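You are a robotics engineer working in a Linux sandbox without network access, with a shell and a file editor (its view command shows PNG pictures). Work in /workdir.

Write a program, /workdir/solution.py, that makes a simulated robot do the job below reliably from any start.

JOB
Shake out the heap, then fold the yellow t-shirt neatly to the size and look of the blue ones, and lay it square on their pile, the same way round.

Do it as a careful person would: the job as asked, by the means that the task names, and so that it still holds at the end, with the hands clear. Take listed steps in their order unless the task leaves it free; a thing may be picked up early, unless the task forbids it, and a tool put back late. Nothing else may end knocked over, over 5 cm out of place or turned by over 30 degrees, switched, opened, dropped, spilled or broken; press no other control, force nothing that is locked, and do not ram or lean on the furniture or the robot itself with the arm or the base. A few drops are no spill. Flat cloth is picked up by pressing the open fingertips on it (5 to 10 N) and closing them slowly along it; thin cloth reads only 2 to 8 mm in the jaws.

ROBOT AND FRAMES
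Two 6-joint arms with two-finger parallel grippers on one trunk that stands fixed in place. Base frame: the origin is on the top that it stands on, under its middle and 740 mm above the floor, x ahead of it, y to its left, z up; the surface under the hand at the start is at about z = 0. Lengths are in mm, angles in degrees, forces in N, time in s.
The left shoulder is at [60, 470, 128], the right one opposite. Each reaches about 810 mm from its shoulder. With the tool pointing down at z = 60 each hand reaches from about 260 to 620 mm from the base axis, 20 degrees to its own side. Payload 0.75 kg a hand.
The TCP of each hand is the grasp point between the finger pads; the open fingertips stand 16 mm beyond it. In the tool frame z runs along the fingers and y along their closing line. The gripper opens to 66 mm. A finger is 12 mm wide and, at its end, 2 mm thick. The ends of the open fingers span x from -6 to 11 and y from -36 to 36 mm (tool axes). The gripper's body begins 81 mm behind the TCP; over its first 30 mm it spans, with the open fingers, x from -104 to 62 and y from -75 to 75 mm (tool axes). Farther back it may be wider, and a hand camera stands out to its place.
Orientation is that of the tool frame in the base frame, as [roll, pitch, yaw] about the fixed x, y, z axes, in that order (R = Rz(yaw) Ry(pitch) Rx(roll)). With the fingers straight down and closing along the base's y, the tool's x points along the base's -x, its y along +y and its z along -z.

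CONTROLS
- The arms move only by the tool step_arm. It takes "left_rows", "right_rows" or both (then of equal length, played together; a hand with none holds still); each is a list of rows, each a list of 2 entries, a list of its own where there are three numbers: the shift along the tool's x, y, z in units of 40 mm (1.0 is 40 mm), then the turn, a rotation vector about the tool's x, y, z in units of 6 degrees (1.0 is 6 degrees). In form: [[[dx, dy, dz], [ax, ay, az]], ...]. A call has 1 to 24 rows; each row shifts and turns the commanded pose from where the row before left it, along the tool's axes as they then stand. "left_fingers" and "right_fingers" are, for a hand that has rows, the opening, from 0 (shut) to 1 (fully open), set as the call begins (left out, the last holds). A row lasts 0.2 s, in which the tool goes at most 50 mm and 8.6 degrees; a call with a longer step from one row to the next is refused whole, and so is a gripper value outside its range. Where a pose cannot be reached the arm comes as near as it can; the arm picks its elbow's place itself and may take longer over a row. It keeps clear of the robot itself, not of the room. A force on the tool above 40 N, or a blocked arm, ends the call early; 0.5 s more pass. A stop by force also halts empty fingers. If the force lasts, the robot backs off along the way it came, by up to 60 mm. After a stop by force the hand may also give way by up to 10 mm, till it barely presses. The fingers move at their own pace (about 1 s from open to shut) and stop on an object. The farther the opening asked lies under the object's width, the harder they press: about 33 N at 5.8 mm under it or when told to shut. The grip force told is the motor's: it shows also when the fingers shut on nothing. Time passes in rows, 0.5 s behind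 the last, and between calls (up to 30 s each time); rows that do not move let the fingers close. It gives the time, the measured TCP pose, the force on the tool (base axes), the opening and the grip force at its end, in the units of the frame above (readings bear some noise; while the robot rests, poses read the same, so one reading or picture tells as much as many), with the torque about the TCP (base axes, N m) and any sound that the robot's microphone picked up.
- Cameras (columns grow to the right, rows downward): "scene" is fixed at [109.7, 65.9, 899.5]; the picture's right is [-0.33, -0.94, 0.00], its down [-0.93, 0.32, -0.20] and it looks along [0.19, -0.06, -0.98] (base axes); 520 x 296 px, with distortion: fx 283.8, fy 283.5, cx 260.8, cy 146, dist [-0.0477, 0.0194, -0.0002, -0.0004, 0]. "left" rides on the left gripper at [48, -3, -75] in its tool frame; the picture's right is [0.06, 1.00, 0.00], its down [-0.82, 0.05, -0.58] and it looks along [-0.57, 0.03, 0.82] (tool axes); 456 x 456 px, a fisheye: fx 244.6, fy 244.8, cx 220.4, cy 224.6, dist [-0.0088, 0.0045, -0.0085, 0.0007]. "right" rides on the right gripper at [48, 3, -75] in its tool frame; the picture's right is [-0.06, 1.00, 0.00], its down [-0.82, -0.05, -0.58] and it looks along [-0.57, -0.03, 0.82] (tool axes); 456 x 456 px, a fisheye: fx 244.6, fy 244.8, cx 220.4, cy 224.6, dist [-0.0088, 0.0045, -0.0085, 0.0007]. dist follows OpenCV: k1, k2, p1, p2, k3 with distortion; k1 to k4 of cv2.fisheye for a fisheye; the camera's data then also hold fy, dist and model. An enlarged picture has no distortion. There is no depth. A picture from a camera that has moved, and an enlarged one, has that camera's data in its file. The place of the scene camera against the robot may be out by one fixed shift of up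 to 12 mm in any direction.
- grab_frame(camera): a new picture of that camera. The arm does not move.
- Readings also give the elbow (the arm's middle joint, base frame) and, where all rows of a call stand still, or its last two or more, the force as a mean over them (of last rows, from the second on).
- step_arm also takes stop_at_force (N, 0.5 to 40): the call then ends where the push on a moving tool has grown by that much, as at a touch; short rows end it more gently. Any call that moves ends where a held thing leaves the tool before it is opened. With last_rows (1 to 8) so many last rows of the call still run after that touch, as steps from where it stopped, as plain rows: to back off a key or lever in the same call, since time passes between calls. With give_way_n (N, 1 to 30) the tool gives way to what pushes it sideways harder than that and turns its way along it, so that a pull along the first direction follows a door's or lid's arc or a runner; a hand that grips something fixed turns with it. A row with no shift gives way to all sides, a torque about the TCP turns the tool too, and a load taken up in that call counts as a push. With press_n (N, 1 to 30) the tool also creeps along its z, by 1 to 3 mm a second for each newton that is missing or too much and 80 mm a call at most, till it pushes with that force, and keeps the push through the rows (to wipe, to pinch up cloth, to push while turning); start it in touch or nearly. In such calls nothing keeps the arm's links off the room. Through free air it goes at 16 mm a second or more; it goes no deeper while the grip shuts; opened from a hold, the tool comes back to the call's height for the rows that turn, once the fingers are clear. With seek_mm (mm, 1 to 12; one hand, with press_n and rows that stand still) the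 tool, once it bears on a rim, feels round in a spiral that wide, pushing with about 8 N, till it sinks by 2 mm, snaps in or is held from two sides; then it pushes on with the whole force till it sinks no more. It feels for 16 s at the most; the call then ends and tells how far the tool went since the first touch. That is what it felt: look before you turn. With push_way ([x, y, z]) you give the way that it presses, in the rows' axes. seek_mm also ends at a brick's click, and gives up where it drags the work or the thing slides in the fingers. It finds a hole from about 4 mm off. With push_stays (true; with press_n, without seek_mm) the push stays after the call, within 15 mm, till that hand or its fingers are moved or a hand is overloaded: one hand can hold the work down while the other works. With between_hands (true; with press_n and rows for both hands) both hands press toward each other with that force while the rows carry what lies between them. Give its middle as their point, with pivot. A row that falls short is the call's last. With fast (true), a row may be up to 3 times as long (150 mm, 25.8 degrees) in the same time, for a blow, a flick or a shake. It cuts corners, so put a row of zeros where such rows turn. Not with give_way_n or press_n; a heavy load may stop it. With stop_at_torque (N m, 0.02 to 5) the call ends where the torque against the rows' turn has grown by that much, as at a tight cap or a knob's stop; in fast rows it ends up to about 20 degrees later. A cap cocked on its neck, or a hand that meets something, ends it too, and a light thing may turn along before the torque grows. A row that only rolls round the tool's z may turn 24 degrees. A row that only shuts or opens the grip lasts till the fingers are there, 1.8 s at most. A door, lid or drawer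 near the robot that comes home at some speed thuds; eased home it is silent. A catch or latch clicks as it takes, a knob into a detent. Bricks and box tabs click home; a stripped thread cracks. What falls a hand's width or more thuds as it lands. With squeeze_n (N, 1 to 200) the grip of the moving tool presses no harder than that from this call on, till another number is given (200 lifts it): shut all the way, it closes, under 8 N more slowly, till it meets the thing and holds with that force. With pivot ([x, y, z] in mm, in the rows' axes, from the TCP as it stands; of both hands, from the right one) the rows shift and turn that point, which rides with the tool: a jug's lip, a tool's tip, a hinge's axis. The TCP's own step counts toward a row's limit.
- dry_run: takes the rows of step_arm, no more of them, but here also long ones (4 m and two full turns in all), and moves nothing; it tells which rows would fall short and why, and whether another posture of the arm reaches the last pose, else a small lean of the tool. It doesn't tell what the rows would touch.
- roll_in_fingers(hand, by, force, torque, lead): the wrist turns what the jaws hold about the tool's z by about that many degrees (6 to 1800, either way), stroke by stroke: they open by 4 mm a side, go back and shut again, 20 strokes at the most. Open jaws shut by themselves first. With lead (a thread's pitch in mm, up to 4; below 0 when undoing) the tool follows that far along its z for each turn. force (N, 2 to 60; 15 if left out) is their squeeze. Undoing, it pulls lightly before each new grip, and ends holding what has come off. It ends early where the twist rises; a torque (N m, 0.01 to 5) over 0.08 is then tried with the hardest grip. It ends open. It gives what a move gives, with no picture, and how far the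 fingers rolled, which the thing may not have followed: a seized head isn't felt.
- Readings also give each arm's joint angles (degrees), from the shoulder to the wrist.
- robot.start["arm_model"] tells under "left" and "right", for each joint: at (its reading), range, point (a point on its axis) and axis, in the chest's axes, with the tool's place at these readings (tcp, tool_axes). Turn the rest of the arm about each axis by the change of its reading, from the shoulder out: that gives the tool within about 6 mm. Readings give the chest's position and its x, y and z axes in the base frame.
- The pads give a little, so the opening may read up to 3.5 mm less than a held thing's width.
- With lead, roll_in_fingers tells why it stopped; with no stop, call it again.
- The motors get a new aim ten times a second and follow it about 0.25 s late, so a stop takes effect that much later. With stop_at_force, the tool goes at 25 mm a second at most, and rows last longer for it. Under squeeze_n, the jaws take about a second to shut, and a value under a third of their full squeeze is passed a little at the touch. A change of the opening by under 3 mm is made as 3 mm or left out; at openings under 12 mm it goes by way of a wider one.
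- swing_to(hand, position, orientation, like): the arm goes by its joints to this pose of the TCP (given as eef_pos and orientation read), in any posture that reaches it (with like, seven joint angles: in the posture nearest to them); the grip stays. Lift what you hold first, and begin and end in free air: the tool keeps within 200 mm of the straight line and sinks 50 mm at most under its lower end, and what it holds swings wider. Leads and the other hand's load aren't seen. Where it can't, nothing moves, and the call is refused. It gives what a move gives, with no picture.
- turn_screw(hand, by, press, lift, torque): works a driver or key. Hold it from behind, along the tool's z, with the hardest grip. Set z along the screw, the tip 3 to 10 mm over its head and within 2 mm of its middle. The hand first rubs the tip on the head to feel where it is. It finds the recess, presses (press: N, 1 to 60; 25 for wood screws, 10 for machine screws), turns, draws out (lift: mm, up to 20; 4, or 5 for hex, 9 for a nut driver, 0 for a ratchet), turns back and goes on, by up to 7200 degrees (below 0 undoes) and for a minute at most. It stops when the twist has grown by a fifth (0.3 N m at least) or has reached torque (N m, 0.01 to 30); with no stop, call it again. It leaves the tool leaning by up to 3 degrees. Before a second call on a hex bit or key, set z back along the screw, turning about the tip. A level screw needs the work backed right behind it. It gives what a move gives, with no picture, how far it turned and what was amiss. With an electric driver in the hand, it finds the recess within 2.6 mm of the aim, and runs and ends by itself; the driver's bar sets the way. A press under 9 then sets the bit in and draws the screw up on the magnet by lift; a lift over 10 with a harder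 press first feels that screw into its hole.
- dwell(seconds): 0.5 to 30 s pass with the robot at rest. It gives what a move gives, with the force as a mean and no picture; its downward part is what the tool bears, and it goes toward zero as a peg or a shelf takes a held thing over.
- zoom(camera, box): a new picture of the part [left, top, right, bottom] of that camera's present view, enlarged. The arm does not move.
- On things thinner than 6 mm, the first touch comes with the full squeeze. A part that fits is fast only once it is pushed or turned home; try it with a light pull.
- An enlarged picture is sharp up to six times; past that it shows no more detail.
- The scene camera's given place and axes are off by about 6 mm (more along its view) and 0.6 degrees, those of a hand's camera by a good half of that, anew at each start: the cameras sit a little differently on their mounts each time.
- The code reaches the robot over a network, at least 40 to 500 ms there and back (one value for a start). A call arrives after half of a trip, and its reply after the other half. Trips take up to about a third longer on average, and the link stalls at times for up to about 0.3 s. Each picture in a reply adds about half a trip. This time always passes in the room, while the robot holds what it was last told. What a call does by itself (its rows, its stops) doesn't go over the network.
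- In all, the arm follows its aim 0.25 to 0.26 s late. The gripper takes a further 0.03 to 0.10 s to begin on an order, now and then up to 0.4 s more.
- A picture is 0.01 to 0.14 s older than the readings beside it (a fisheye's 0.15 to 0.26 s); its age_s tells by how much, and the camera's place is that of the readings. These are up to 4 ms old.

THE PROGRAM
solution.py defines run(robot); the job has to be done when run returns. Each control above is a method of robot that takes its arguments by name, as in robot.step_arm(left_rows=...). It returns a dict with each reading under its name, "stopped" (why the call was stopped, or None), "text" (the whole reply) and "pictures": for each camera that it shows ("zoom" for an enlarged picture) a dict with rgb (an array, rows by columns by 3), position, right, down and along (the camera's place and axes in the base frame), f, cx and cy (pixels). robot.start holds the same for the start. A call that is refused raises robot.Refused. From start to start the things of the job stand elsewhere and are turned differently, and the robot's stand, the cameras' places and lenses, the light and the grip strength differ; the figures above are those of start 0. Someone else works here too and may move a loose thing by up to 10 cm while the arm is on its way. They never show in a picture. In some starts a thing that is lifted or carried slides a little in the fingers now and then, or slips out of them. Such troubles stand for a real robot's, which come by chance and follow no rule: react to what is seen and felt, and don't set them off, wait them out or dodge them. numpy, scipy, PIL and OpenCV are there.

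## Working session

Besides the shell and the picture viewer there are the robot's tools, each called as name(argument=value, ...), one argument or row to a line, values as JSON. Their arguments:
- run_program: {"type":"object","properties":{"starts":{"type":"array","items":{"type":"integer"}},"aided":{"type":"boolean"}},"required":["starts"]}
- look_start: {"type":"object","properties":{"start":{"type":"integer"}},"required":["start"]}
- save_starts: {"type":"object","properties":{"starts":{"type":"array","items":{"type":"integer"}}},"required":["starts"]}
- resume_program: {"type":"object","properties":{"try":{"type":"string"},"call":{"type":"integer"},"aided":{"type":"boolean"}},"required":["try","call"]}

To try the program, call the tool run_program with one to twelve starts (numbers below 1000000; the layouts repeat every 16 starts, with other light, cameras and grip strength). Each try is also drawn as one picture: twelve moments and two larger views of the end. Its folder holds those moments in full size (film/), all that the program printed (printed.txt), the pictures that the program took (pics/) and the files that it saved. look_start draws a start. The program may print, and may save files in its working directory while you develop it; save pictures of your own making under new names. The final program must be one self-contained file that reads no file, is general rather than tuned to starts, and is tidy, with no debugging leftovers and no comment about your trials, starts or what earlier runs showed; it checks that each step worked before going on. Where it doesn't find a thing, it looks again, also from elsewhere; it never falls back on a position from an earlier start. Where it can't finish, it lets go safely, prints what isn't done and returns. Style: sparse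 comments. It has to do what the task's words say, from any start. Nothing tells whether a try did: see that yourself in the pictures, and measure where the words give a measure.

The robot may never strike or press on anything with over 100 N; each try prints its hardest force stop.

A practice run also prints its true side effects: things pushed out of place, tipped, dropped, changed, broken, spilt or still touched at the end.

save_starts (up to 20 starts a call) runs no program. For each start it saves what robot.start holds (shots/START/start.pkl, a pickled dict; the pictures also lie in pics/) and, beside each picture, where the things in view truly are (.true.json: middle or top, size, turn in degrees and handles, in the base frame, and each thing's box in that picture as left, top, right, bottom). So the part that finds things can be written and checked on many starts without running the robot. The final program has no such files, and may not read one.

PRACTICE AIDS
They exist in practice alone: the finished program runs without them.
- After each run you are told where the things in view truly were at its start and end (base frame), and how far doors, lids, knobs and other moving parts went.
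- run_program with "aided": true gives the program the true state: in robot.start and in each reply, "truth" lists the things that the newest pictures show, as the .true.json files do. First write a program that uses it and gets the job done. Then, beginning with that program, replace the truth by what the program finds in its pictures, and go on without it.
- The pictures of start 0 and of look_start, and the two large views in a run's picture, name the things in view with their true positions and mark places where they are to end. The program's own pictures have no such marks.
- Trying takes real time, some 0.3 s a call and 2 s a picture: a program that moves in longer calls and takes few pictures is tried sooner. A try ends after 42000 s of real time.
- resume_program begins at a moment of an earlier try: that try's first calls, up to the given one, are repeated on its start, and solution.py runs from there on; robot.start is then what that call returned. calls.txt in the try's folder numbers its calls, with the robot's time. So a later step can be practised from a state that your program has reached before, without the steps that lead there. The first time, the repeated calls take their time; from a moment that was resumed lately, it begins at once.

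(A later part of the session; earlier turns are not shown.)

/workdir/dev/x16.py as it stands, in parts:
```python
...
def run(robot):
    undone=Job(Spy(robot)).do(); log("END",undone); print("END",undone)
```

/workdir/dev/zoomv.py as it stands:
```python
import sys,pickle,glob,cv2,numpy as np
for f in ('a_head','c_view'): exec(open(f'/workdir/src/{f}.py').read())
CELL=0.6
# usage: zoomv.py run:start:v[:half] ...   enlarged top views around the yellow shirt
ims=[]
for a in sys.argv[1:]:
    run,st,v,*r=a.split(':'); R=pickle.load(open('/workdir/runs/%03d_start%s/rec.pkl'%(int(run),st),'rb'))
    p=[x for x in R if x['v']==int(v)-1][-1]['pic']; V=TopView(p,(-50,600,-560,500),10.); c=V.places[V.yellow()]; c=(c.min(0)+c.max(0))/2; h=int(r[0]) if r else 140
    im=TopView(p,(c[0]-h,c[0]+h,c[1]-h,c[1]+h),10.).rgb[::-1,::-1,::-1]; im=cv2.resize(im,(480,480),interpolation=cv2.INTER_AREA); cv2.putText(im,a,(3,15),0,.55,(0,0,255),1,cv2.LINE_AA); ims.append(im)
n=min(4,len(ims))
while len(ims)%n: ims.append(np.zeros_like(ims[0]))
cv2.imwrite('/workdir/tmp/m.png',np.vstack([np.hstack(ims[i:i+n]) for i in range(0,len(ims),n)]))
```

```bash
cd /workdir && python3 dev/zoomv.py $(for d in runs/036_*; do s=${d##*start}; for f in $d/v*_laid.png; do [ -f $f ] && b=$(basename $f) && v=${b%%_*} && echo 36:$s:$((10#${v#v})):150; done; done)
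```

```text
(no output)
```

View /workdir/tmp/m.png

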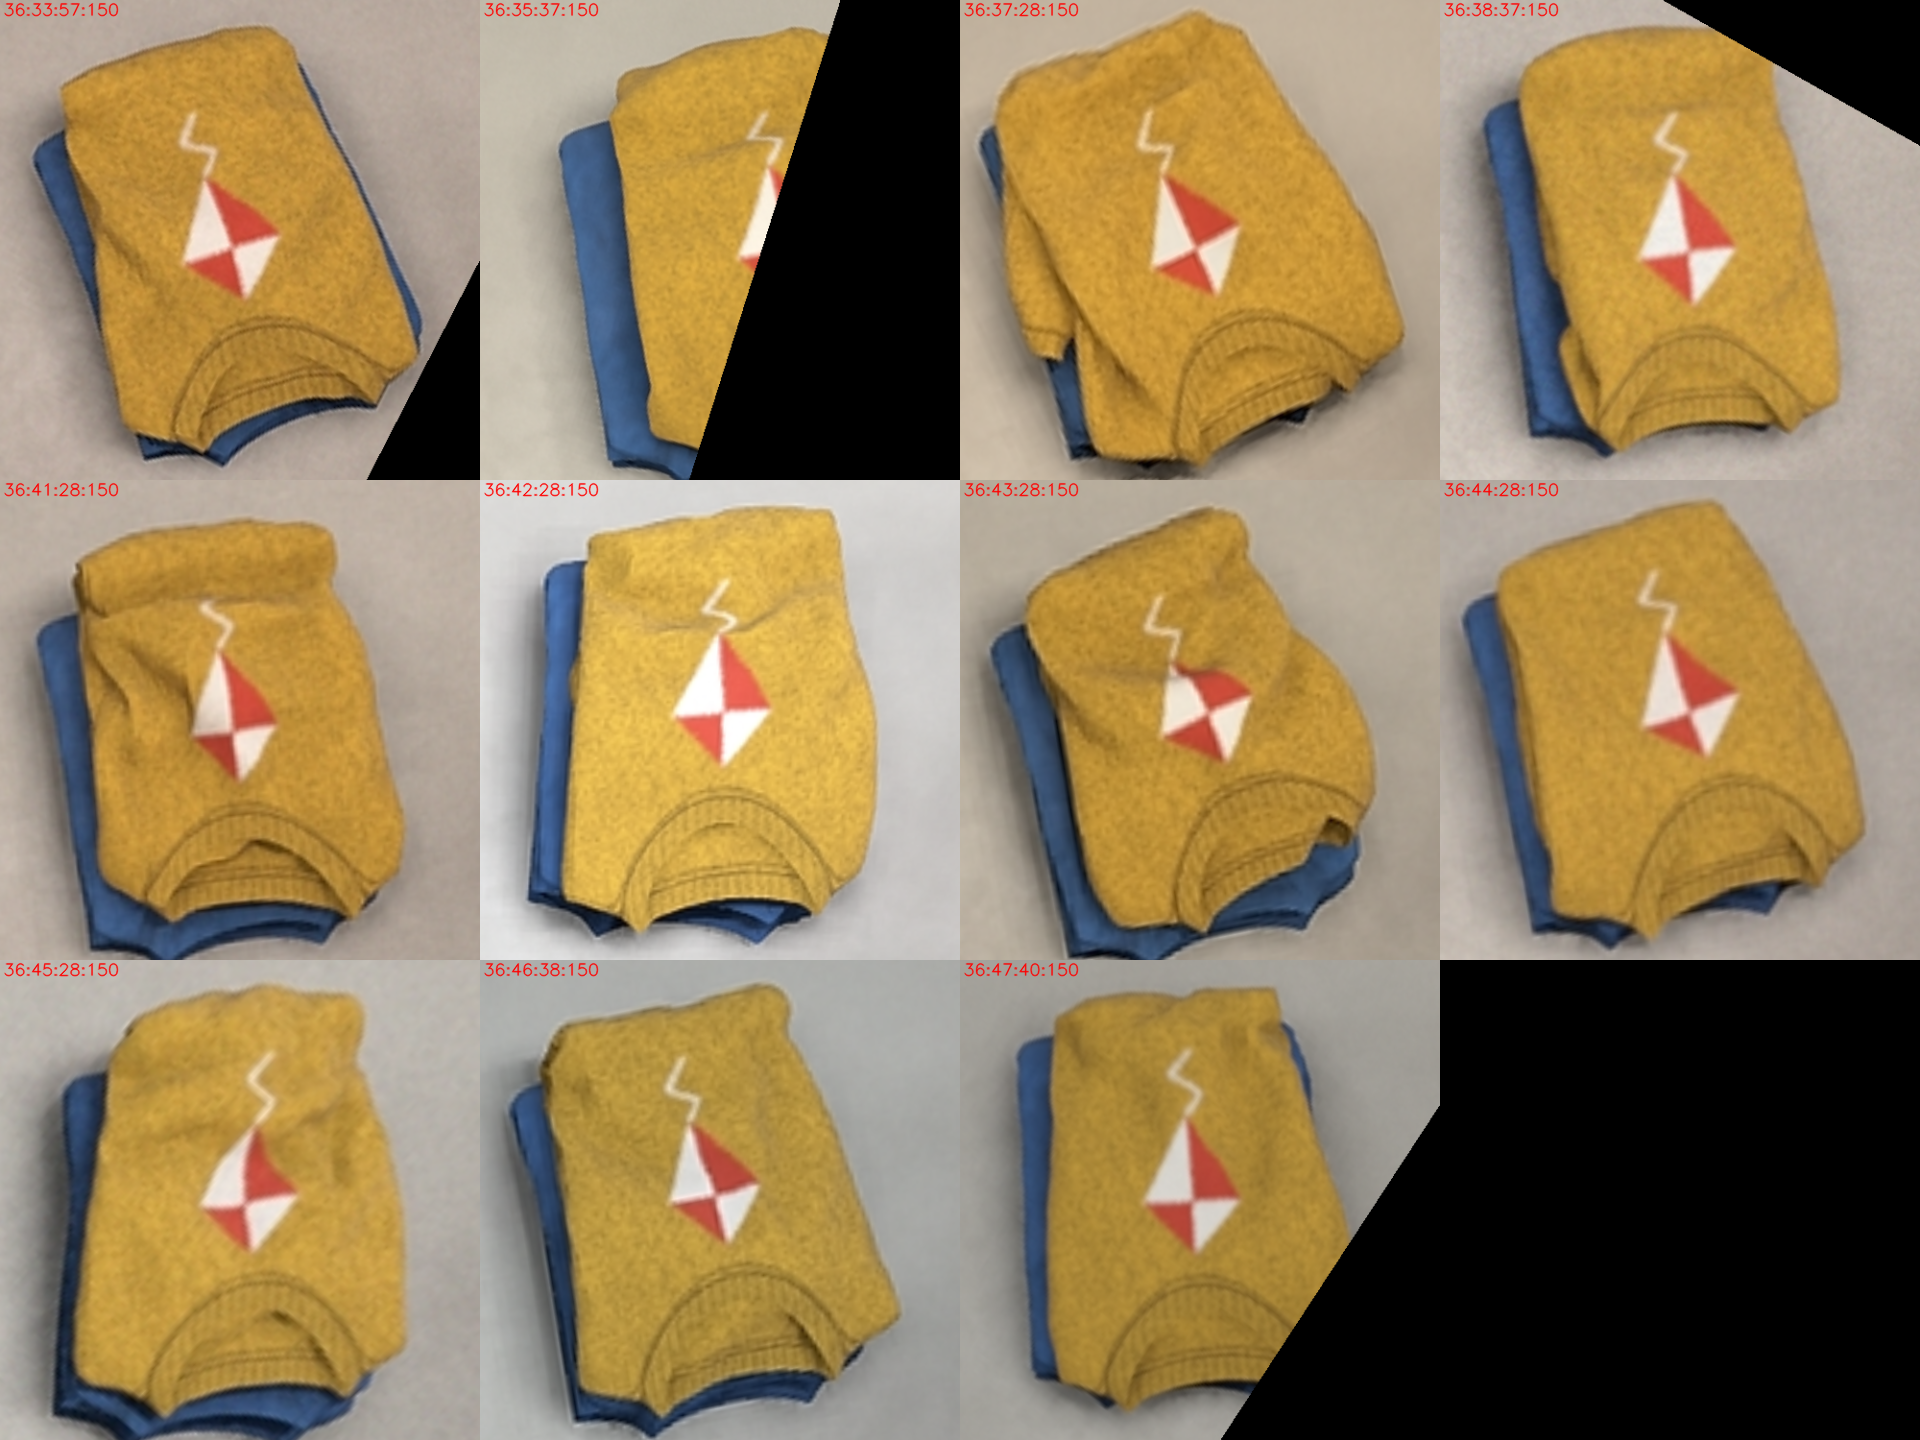

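```bash
cd /workdir && grep -h -A3 "5r P" runs/036_start{37,45,47}/log.txt | grep -v truth | cut -c1-135 | head -120
```

```text
  [9 t=16.6 +67] 5r P L[308  26  20] F[ 2 -2  8] w6.6 g0.3 
  [10 t=18.2 +37] 2r  L[308  26  20] F[ 2 -3  6] w3.9 g21.7 
  [11 t=22.4 +99] 16r  L[ 173 -100  532] F[ 0  3 -4] w3.6 g22.2 
  [12 t=25.2 +56] 9r F L[171 -99 534] F[-1  9 -9] w3.6 g21.9 
--
  [20 t=43.5 +50] 5r P R[300  46  18] F[ 3  7 10] w7.2 g0.4 
  [21 t=45.1 +29] 2r  R[300  46  18] F[ 0  0 10] w3.3 g20.0 
  [22 t=48.9 +74] 14r  L[473 326 399] F[ 5 -2  4] w3.6 g21.7 R[ 477 -112  458] F[2 4 0] w3.0 g19.8 
  [23 t=52.0 +58] 9r F L[468 323 405] F[-8  1 -8] w3.6 g22.1 R[ 475 -118  469] F[ -8  -4 -10] w3.0 g19.2 
--
  [35 t=77.8 +51] 5r P L[385  98  18] F[-2  3  8] w7.5 g0.8 R[  97 -115   18] F[-1  0  8] w6.9 g0.6 
  [36 t=79.4 +24] 2r  L[384  99  18] F[-4  6  6] w3.6 g19.0 R[  96 -114   18] F[0 3 8] w3.0 g19.6 
  [37 t=83.7 +59] 16r  L[475 194 420] F[ 2 -1 -2] w3.3 g18.9 R[ 474 -149  432] F[-1  0 -1] w2.7 g19.5 
  [38 t=88.7 +62] 20r  L[121 195  28] F[ 1 -4 -1] w3.3 g19.0 R[ 110 -150   23] F[ 2  6 -2] w2.7 g18.8 
--
  [49 t=114.9 +59] 5r P L[345 219  18] F[ 0 -1  8] w7.2 g0.0 R[ 329 -147   19] F[0 1 7] w7.2 g0.7 
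  [50 t=116.6 +29] 2r  L[345 219  18] F[ 0 -1  7] w3.3 g19.1 R[ 329 -147   19] F[0 0 8] w3.9 g21.2 
  [51 t=120.1 +65] 13r  L[482 217 441] F[ 8 -7  8] w3.3 g19.2 R[ 483 -154  414] F[9 7 8] w3.6 g21.1 
  [52 t=124.9 +79] 19r  L[149 218  24] F[ 2 -5 -1] w3.3 g18.8 R[ 170 -161   27] F[3 6 0] w3.6 g20.8 
--
  [62 t=143.3 +33] 5r P R[ 378 -157   16] F[4 2 2] w6.9 g0.3 
  [63 t=145.8 +29] 5r P L[446 139  18] F[ 0 -2  7] w7.8 g3.1 
  [64 t=151.9 +100] 2r  L[446 139  18] F[ 0 -1  8] w7.8 g2.8 R[ 377 -156   16] F[3 2 5] w2.4 g19.0 
  [65 t=155.7 +87] 13r  L[209 165  36] F[ 0 -2  3] w3.0 g20.5 R[ 233 -145   38] F[1 2 2] w2.4 g18.8 
  [66 t=157.6 +39] 2r  L[208 167  33] F[ 1 -1  2] w23.1 g0.0 R[ 234 -146   38] F[1 0 1] w23.4 g0.2 
--
  [75 t=176.5 +36] 5r P R[ 228 -138   25] F[2 5 2] w6.9 g6.4 stopped in row 5 (right hand): the held thing left the tool; the commanded
  [76 t=183.0 +91] 4r  R[ 228 -139   24] F[0 0 1] w6.3 g9.2 
  [77 t=184.3 +13] 2r  R[ 228 -139   24] F[0 0 2] w6.3 g9.7 
  [78 t=186.6 +34] 6r  R[ 266 -114  188] F[-3 -4 -3] w5.4 g22.3 
--
  [100 t=231.8 +57] 5r P L[174  -3  19] F[  1 -10   5] w7.8 g2.1 R[306  42  19] F[ -7 -11   6] w9.3 g10.4 
  [101 t=237.9 +109] 2r  L[174  -3  19] F[  1 -10   4] w7.8 g2.2 R[306  42  20] F[ -6 -12   6] w7.5 g20.2 
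  [104 t=241.9 +46] 8r  L[161  67 279] F[ 0  0 -2] w3.3 g17.5 R[288  84 267] F[ 7 13  5] w6.0 g16.4 
  [105 t=246.3 +105] 17r  L[ 169 -146  282] F[-2 12 -6] w3.3 g17.8 R[ 209 -279  286] F[3 4 3] w5.4 g15.5 
--
  [121 t=275.3 +47] 5r P L[ 251 -153   64] F[ 1 -4  4] w7.8 g0.3 stopped in row 2 (left hand): the held thing left the tool; the comman
  [122 t=277.3 +49] 4r  L[ 251 -153   65] F[-2  6  0] w3.6 g17.8 
  [123 t=278.7 +36] 2r  L[ 251 -153   65] F[-1  5  0] w3.6 g17.6 
  [124 t=282.3 +63] 13r  L[197 -80 540] F[ 0  3 -4] w3.3 g17.6 
--
  [145 t=324.5 +24] 5r P L[428 206  18] F[ 2 -1  8] w7.5 g2.4 
  [146 t=330.7 +59] 2r  L[428 206  18] F[ 3 -1  8] w7.5 g2.5 
  [147 t=335.1 +42] 17r  L[ 183 -101  533] F[-2  8 -6] w3.9 g22.9 
  [148 t=337.9 +23] 9r F L[ 180 -106  535] F[ -2  10 -10] w3.9 g22.0 
--
  [156 t=357.2 +41] 5r P R[200 108  21] F[ 1  8 11] w6.6 g0.2 
  [157 t=358.9 +16] 2r  R[199 109  21] F[ 0  2 11] w3.3 g21.7 
  [158 t=363.0 +35] 16r  L[480 303 412] F[ 9 -5  8] w3.9 g22.2 R[ 479 -109  444] F[8 8 8] w3.3 g22.0 
  [159 t=366.1 +27] 9r F L[479 303 415] F[ -8   2 -10] w3.9 g22.2 R[ 474 -114  451] F[-8 -6 -9] w3.3 g22.1 
--
  [11 t=14.4 +58] 5r P L[176 -39  18] F[ 0 -2  9] w11.6 g0.0 
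  [12 t=20.2 +138] 2r  L[177 -40  18] F[ 1 -5  9] w6.3 g7.4 
  [13 t=24.2 +87] 17r  L[ 187 -117  528] F[-1 10 -9] w5.9 g6.4 
  [14 t=26.6 +38] 9r F L[ 186 -124  527] F[ -2  12 -11] w5.9 g6.3 
--
  [23 t=42.6 +40] 5r P R[307  52  15] F[4 6 8] w7.3 g2.0 
  [24 t=43.8 +22] 2r  R[306  52  15] F[-4 -8  6] w4.0 g30.6 
  [25 t=47.2 +48] 14r  L[483 296 402] F[ 2 -2 -1] w5.9 g6.5 R[ 476 -118  444] F[-1  1 -3] w4.0 g29.9 
  [26 t=50.0 +44] 9r F L[479 299 414] F[-10   2 -10] w5.9 g6.8 R[ 474 -121  457] F[-1  0 -1] w4.0 g30.3 
--
  [38 t=72.4 +42] 5r P L[374  78  18] F[ 4 -5 10] w6.9 g1.8 R[  86 -134   14] F[0 1 6] w7.6 g0.1 
  [39 t=73.6 +24] 2r  L[374  78  18] F[ 4 -6  9] w2.6 g33.1 R[  86 -134   14] F[ 1 -1  3] w3.0 g26.1 
  [40 t=77.5 +67] 16r  L[474 186 418] F[-1  0 -5] w2.6 g32.8 R[ 481 -162  428] F[4 5 2] w3.0 g25.8 
  [41 t=81.9 +65] 19r  L[122 193  27] F[ 2 -6 -1] w2.6 g33.6 R[ 113 -164   21] F[ 1  7 -1] w3.0 g25.5 
--
  [52 t=100.6 +56] 5r P L[342 208  18] F[-2  0  8] w6.9 g3.9 R[ 288 -149   17] F[1 1 9] w7.3 g0.7 
  [53 t=106.4 +119] 2r  L[342 208  18] F[-2  0  8] w6.9 g3.9 R[ 288 -150   17] F[-1 -1  8] w3.3 g29.4 
  [54 t=109.9 +47] 13r  L[486 203 435] F[ 0  0 -4] w3.0 g31.8 R[ 486 -158  408] F[5 5 4] w3.3 g29.7 
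  [55 t=114.4 +66] 19r  L[153 204  26] F[ 3 -5  1] w3.0 g30.7 R[ 172 -164   20] F[ 2  6 -1] w3.3 g29.4 
--
  [65 t=128.4 +39] 5r P R[ 371 -166   15] F[4 2 6] w4.0 g6.1 
  [66 t=130.6 +39] 5r P L[454 128  18] F[ 4 -4 10] w6.9 g0.9 
  [67 t=131.8 +24] 2r  L[454 127  18] F[ 4 -5  9] w3.0 g29.9 R[ 369 -166   15] F[-1 -1  3] w2.3 g31.1 
  [68 t=135.0 +61] 13r  L[215 159  34] F[ 1 -2  2] w3.0 g29.8 R[ 231 -151   35] F[0 1 3] w2.3 g30.9 
  [69 t=136.4 +20] 2r  L[214 160  32] F[-1  0  2] w22.8 g0.1 R[ 230 -152   33] F[1 0 1] w23.1 g0.1 
--
  [77 t=150.9 +40] 5r P R[ 228 -151   21] F[-2 -5  3] w7.6 g1.3 
  [78 t=152.2 +25] 2r  R[ 227 -150   21] F[-1 -4  2] w5.0 g31.5 
  [79 t=153.9 +40] 6r  R[ 271 -136  184] F[-2 -3 -3] w5.0 g31.4 
<v19> dragged [233. 166.] -82
--
  [101 t=193.7 +33] 5r P L[186  -4  22] F[ 0 11  1] w7.3 g2.2 R[326  25  13] F[ 8 11  2] w7.6 g7.0 stopped in row 5 (right hand): the h
  [102 t=195.7 +52] 4r  L[187  -4  22] F[-1  9  0] w4.6 g32.8 R[325  24  13] F[-4 -6 -1] w5.0 g32.5 
  [103 t=196.7 +29] 2r  L[187  -4  22] F[-1  9  1] w4.6 g32.8 R[325  24  13] F[-5 -6  0] w5.0 g32.8 
  [106 t=199.2 +54] 8r  L[177  56 272] F[ 1  0 -5] w4.3 g32.1 R[318  67 272] F[ 8 10  4] w5.0 g33.3 
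--
  [123 t=230.2 +40] 5r P L[ 212 -150   63] F[-1  3  3] w5.9 g7.1 stopped in row 1 (left hand): the held thing left the tool; the comman
  [124 t=232.4 +54] 4r  L[ 211 -151   64] F[ 3 -9  4] w3.0 g33.1 
  [125 t=233.4 +20] 2r  L[ 211 -151   64] F[  2 -10   4] w3.0 g32.8 
  [126 t=236.6 +46] 13r  L[ 190 -108  540] F[ 0  6 -6] w2.6 g33.4 
--
  [146 t=268.3 +27] 5r P L[437 418  19] F[ 0 -1  3] w7.3 g2.3 stopped in row 3 (left hand): the held thing left the tool; the commanded
  [147 t=269.9 +24] 4r  L[437 418  19] F[-1  0  3] w3.6 g29.8 
  [148 t=270.9 +22] 2r  L[437 418  19] F[0 0 2] w3.6 g29.4 
  [149 t=276.1 +69] 23r  L[ 171 -119  528] F[ 0 -2  2] w3.0 g27.0 
--
  [158 t=293.9 +34] 5r P R[272  99  16] F[-4 -9  9] w7.6 g0.5 
  [159 t=295.1 +18] 2r  R[272  99  16] F[ -4 -10   7] w3.6 g28.0 
  [160 t=298.7 +49] 15r  L[466 259 435] F[-1 -1 -5] w3.0 g26.7 R[ 479 -126  420] F[5 5 3] w3.3 g27.7 
  [161 t=301.4 +40] 9r F L[465 258 442] F[ -8   3 -10] w3.0 g26.5 R[ 473 -130  428] F[-8 -4 -8] w3.3 g27.7 
--
  [174 t=324.9 +31] 5r P L[183 227  23] F[-1  0  9] w6.9 g2.2 R[ 108 -105   15] F[-1 -1 10] w7.3 g3.3 
  [175 t=326.1 +18] 2r  L[184 227  23] F[ 0 -1  7] w3.3 g31.0 R[ 107 -105   15] F[-1  1  8] w4.6 g32.9 
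  [176 t=330.0 +36] 16r  L[478 226 422] F[-1 -1 -3] w3.0 g31.0 R[ 481 -118  424] F[ 3  3 -1] w4.3 g32.4 
  [177 t=332.6 +22] 9r F L[472 228 433] F[ -8   4 -10] w3.0 g31.1 R[ 476 -126  435] F[-8 -5 -9] w4.3 g32.1 
--
  [15 t=17.8 +70] 5r P L[120   8  23] F[0 0 9] w7.8 g0.0 
  [16 t=19.0 +33] 2r  L[120   8  23] F[1 2 8] w3.9 g27.7 
  [17 t=23.1 +90] 17r  L[ 173 -109  533] F[-2  7 -5] w3.6 g26.8 
  [18 t=25.5 +54] 9r F L[ 173 -109  531] F[ -2  10 -10] w3.6 g27.1 
--
  [26 t=39.5 +45] 5r P R[239  68  16] F[1 7 9] w6.8 g0.3 
  [27 t=40.7 +25] 2r  R[240  67  16] F[ 1  7 10] w3.6 g33.1 
  [28 t=44.3 +65] 15r  L[469 310 404] F[ 0  1 -3] w3.4 g26.4 R[ 471 -122  451] F[3 4 1] w3.6 g33.1 
  [29 t=47.0 +36] 9r F L[465 312 412] F[ -8   2 -10] w3.4 g26.1 R[ 467 -127  462] F[-7 -4 -9] w3.6 g33.2 
--
  [41 t=67.8 +51] 5r P L[406  50  21] F[1 0 8] w7.3 g0.0 R[  97 -122   16] F[0 0 9] w6.5 g0.8 
  [42 t=69.0 +28] 2r  L[406  50  21] F[-4  5  8] w3.1 g33.8 R[  96 -121   16] F[0 0 6] w2.9 g32.8 
  [43 t=72.8 +65] 16r  L[466 221 420] F[ 1 -1 -2] w3.1 g33.1 R[ 474 -131  424] F[ 1  1 -2] w2.9 g33.0 
```

```bash
cd /workdir && python3 - <<'EOF'
import subprocess,glob,re
args=[]
for d in sorted(glob.glob('runs/036_*')):
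    s=d.split('start')[-1]; f=sorted(glob.glob(d+'/v*_strip.png'))[0]; args.append(f"36:{s}:{int(re.search(r'v(\d+)_',f).group(1))}:235")
subprocess.run(['python3','dev/zoomv.py']+args)
EOF
```

```text
(no output)
```

View /workdir/tmp/m.png

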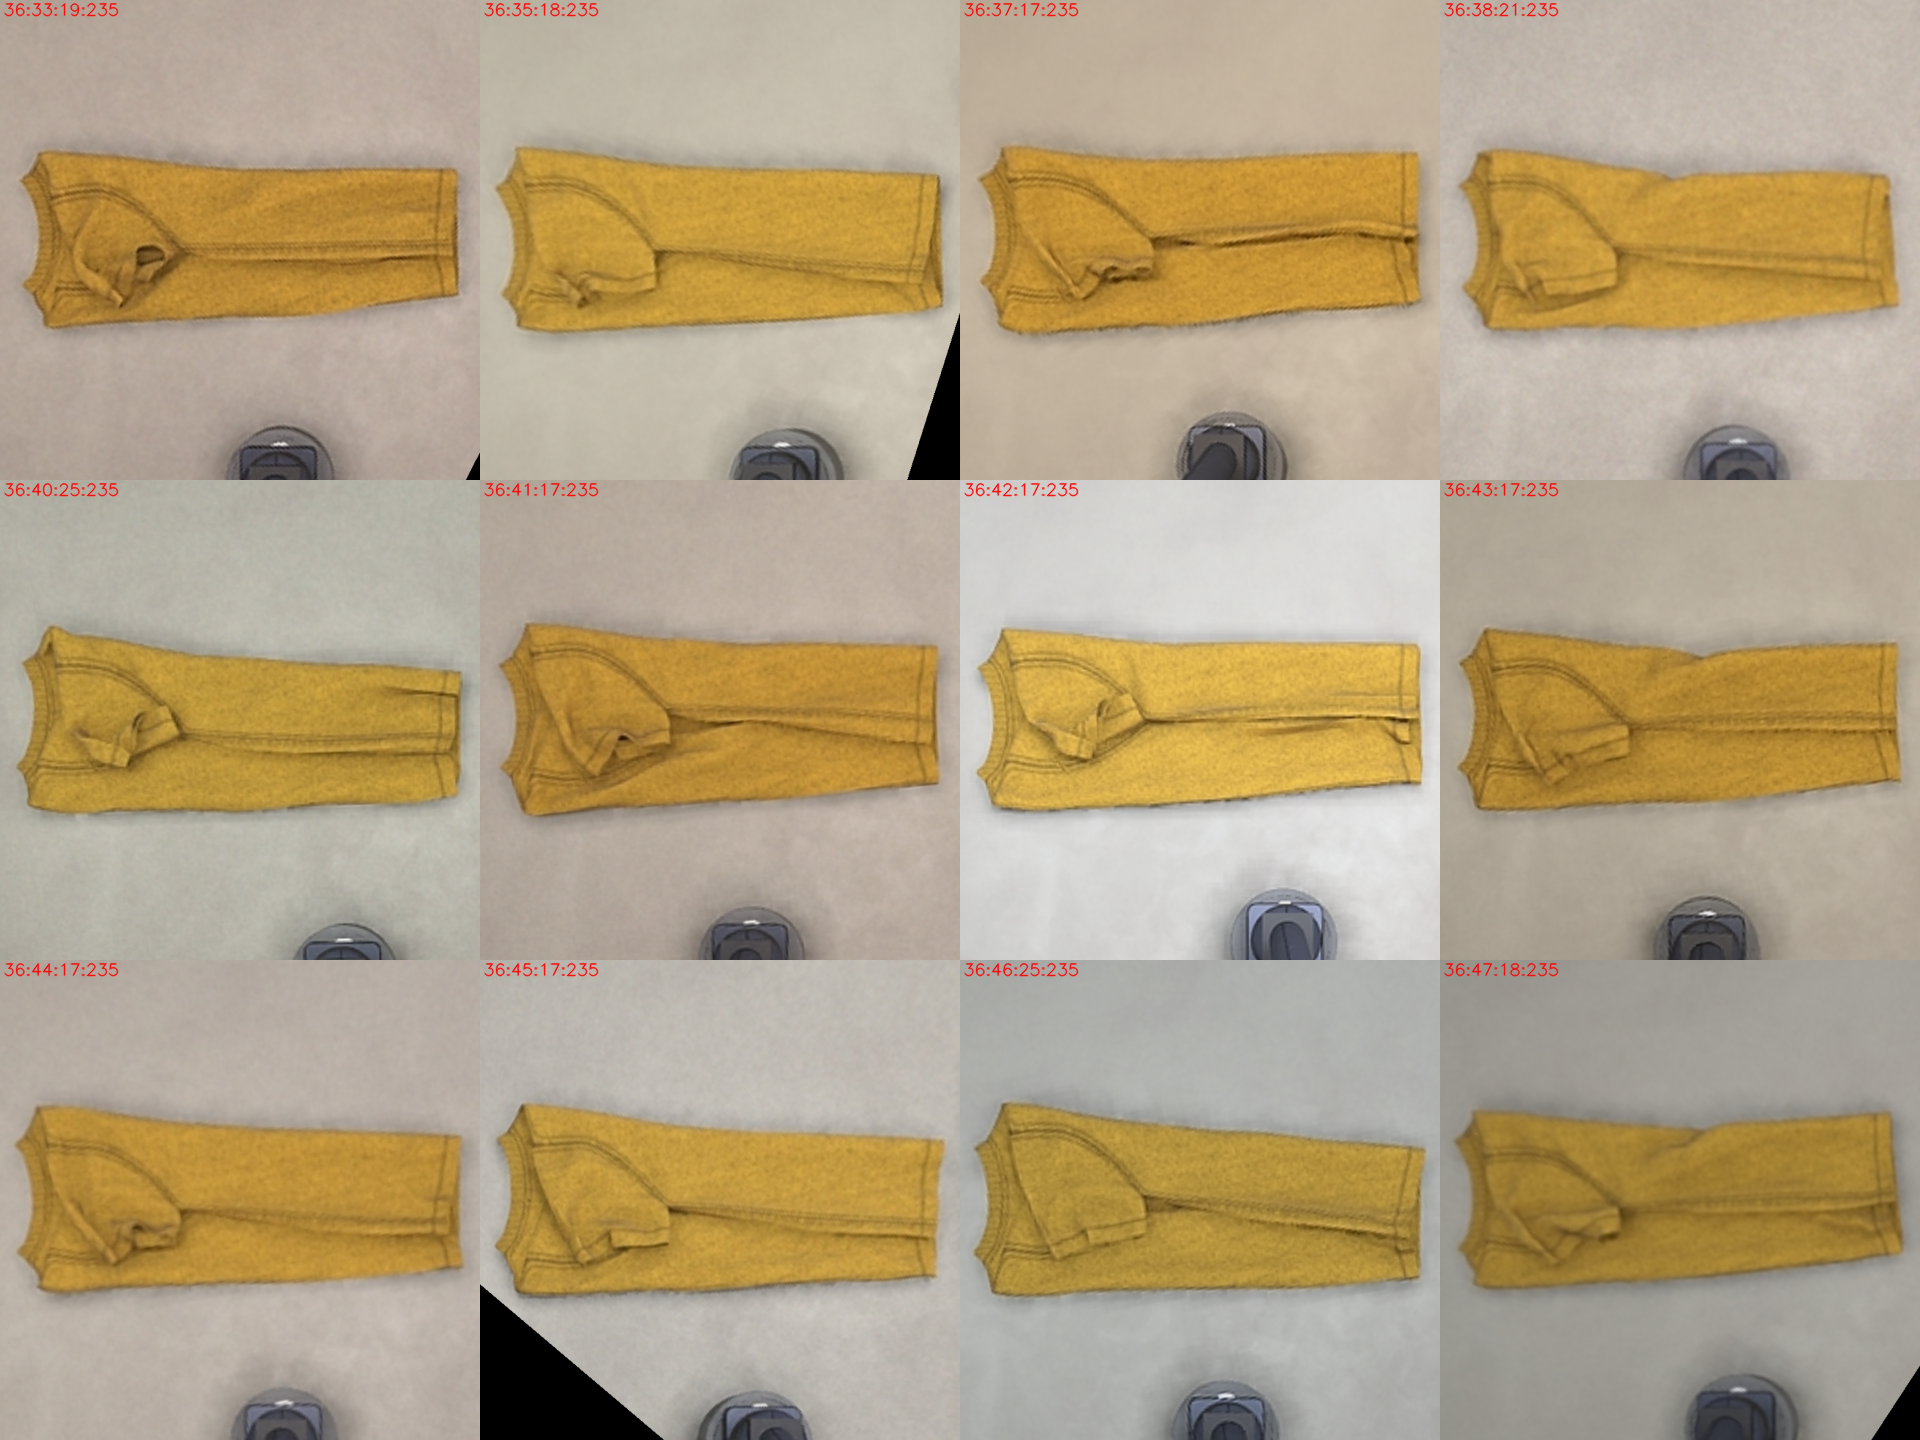

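```bash
cd /workdir && cat > dev/zall.py <<'EOF'
import subprocess,glob,re,sys
# usage: zall.py run tag index half
args=[]
for d in sorted(glob.glob('/workdir/runs/%03d_*'%int(sys.argv[1])),key=lambda d:int(d.split('start')[-1])):
    s=d.split('start')[-1]; fs=sorted(glob.glob(d+'/v*_%s.png'%sys.argv[2]),key=lambda f:int(re.search(r'v(\d+)_',f).group(1)))
    for f in eval('fs[%s]'%sys.argv[3]): args.append(f"{sys.argv[1]}:{s}:{int(re.search(r'v(\d+)_',f).group(1))}:{sys.argv[4]}")
subprocess.run(['python3','/workdir/dev/zoomv.py']+args)
EOF
python3 dev/zall.py 36 half :1 145; for s in 41 44; do grep -B16 -A1 "laid" runs/036_start$s/log.txt | cut -c1-250; done
```

```text
<v24> sight left [194.  -9.] [-2.06950502  3.96448597] 0.993 [ 5.3 16.4  2.7]
<v25> sight right [308.  15.] [ 6.41046486 -7.67502054] 0.998 [ 6.2 -9.7  2.3]
  [98 t=183.7 +19] 4r  L[197   1  28] F[-1  9  7] w45.9 g0.1 R[321  11  32] F[0 0 2] w46.1 g0.0 
  [99 t=185.1 +29] 4r P L[197   1  28] F[-2  5  9] w45.2 g0.1 R[317  12  22] F[6 5 7] w46.1 g0.1 
  [100 t=186.3 +23] 3r P L[197   0  28] F[-2  5  9] w44.9 g0.0 R[317  12  22] F[8 6 9] w46.1 g0.4 
  [101 t=187.8 +31] 5r P L[195  16  27] F[-1  8 -1] w7.1 g7.4 R[312  33  23] F[ 8 11  2] w9.4 g8.9 stopped in row 5 (left hand): the held thing left the tool; the commanded pose is now the measured one
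  [102 t=189.6 +50] 4r  L[195  15  27] F[0 6 1] w6.3 g12.8 R[312  33  23] F[6 8 3] w7.3 g19.0 
  [103 t=190.6 +27] 2r  L[195  15  27] F[0 7 0] w6.3 g13.0 R[312  33  23] F[6 8 3] w7.3 g18.7 
  [106 t=193.1 +58] 8r  L[186  77 282] F[ 1 -1 -4] w6.2 g12.1 R[302  71 275] F[3 4 0] w6.7 g17.2 
  [107 t=197.1 +81] 17r  L[ 159 -142  289] F[-1  2  0] w4.5 g19.8 R[ 177 -289  293] F[2 5 2] w6.6 g16.9 
    truth {'own_corners': [[180, -241, 99], [187, -211, 126], [167, -287, 144], [157, -183, 135]], 'neck': [149, -239, 81], 'lies_open': 0.08, 'top_z': 307, 'corners': [[181, -316, 108], [193, -155, 130], [139, -158, 214], [169, -317, 116]]}
  [109 t=200.4 +68] 13r  L[ 362 -105   76] F[ 0 -2  2] w4.5 g20.2 R[ 377 -244   77] F[-6 -2  2] w6.6 g17.3 
  [110 t=202.0 +35] 2r  L[ 363 -105   74] F[ 0 -1  3] w29.5 g0.1 R[ 379 -244   76] F[-6 -2  1] w29.5 g0.0 
  [111 t=203.3 +24] 3r  L[392 -96  97] F[ 4 -7 -2] w29.5 g0.0 R[ 412 -238  114] F[ 1  1 -3] w29.5 g0.0 
  [112 t=204.4 +10] 3r  L[358  -9 167] F[ 5 -8  1] w29.5 g0.0 R[ 379 -327  179] F[6 2 1] w29.5 g0.1 
  [113 t=207.8 +2] 14r  L[279 509 185] F[2 0 0] w29.5 g0.0 R[ 271 -504  227] F[4 1 2] w29.5 g0.0 
<v28> laid [0.79 0.48 0.76 0.21 0.23 0.32 0.64] [([288.0, -193.0, 31.0], 12.0), ([277.0, -205.0, 10.0], 9.0)]
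    truth {'own_corners': [[252, -229, 44], [290, -186, 44], [271, -267, 57], [268, -165, 42]], 'neck': [205, -225, 43], 'lies_open': 0.25, 'top_z': 95, 'corners': [[407, -256, 83], [395, -110, 45], [217, -129, 45], [223, -306, 45]]}
    truth {'own_corners': [[200, 201, 5], [233, 201, 14], [298, 150, 7], [184, 122, 18]], 'neck': [229, 200, 2], 'lies_open': 0.24, 'top_z': 44, 'corners': [[333, 23, 8], [316, 213, 5], [145, 178, 11], [185, -14, 12]]}
  [95 t=192.0 +2] 14r  L[216 -10  57] F[0 1 2] w46.2 g0.0 R[338  23  54] F[ -8 -10   0] w45.9 g0.1 
<v24> sight left [202.  -7.] [ 8. -4.] 0.994 [-2.2 -4.   3.7]
<v25> sight right [313.  22.] [-1.57857142  8.09370819] 0.998 [ 1.6 -2.1  2.3]
  [98 t=194.1 +10] 4r  L[187 -12  28] F[0 0 2] w46.2 g0.1 R[330  10  30] F[0 0 3] w45.9 g0.0 
  [99 t=195.6 +29] 4r P L[187 -11  24] F[-2 -4 10] w45.5 g0.1 R[326  10  22] F[ 8  5 10] w45.9 g0.2 
  [100 t=197.2 +39] 5r P L[184  10  20] F[ 0 -9  4] w8.1 g4.2 R[323  31  23] F[ -7 -11   5] w7.8 g11.8 
  [101 t=203.2 +125] 2r  L[184  10  20] F[ 1 -9  4] w8.1 g3.9 R[323  31  23] F[ -6 -12   5] w7.8 g12.0 
  [104 t=205.9 +49] 8r  L[176  76 276] F[ 0 -1 -3] w4.1 g30.8 R[307  75 264] F[ 7 12  4] w6.7 g8.6 
  [105 t=210.0 +75] 17r  L[ 185 -143  279] F[-3 11 -5] w3.7 g28.9 R[ 227 -284  279] F[4 3 3] w5.9 g6.9 
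    truth {'own_corners': [[230, -243, 68], [216, -179, 71], [215, -279, 121], [202, -190, 99]], 'neck': [195, -243, 62], 'lies_open': 0.09, 'top_z': 285, 'corners': [[255, -315, 86], [232, -142, 83], [179, -147, 102], [236, -316, 89]]}
  [107 t=213.3 +69] 12r  L[380 -97  76] F[ 0 -1  3] w3.7 g29.7 R[ 416 -229   70] F[-6 -2  6] w6.3 g7.9 
  [108 t=214.7 +36] 2r  L[380 -96  73] F[-2  2  2] w29.6 g0.0 R[ 420 -228   70] F[0 0 2] w29.2 g0.1 
  [109 t=216.0 +24] 3r  L[411 -85  94] F[ 0 -1 -4] w29.6 g0.1 R[ 451 -222  104] F[-1  0 -2] w29.2 g0.0 
  [110 t=217.2 +5] 3r  L[375   0 166] F[ 6 -7  1] w29.6 g0.1 R[ 417 -311  169] F[6 1 0] w29.2 g0.1 
  [111 t=220.7 +2] 14r  L[258 501 185] F[4 0 1] w29.6 g0.1 R[ 273 -506  220] F[4 1 2] w29.2 g0.1 
<v28> laid [0.61 0.27 0.7  0.52 0.17 0.53 0.88] [([319.0, -178.0, 31.0], 14.0), ([308.0, -190.0, 10.0], 12.0)]
    truth {'own_corners': [[245, -240, 46], [238, -158, 43], [282, -257, 61], [260, -167, 46]], 'neck': [227, -228, 43], 'lies_open': 0.26, 'top_z': 77, 'corners': [[445, -218, 63], [408, -93, 61], [214, -122, 46], [259, -309, 37]]}
```

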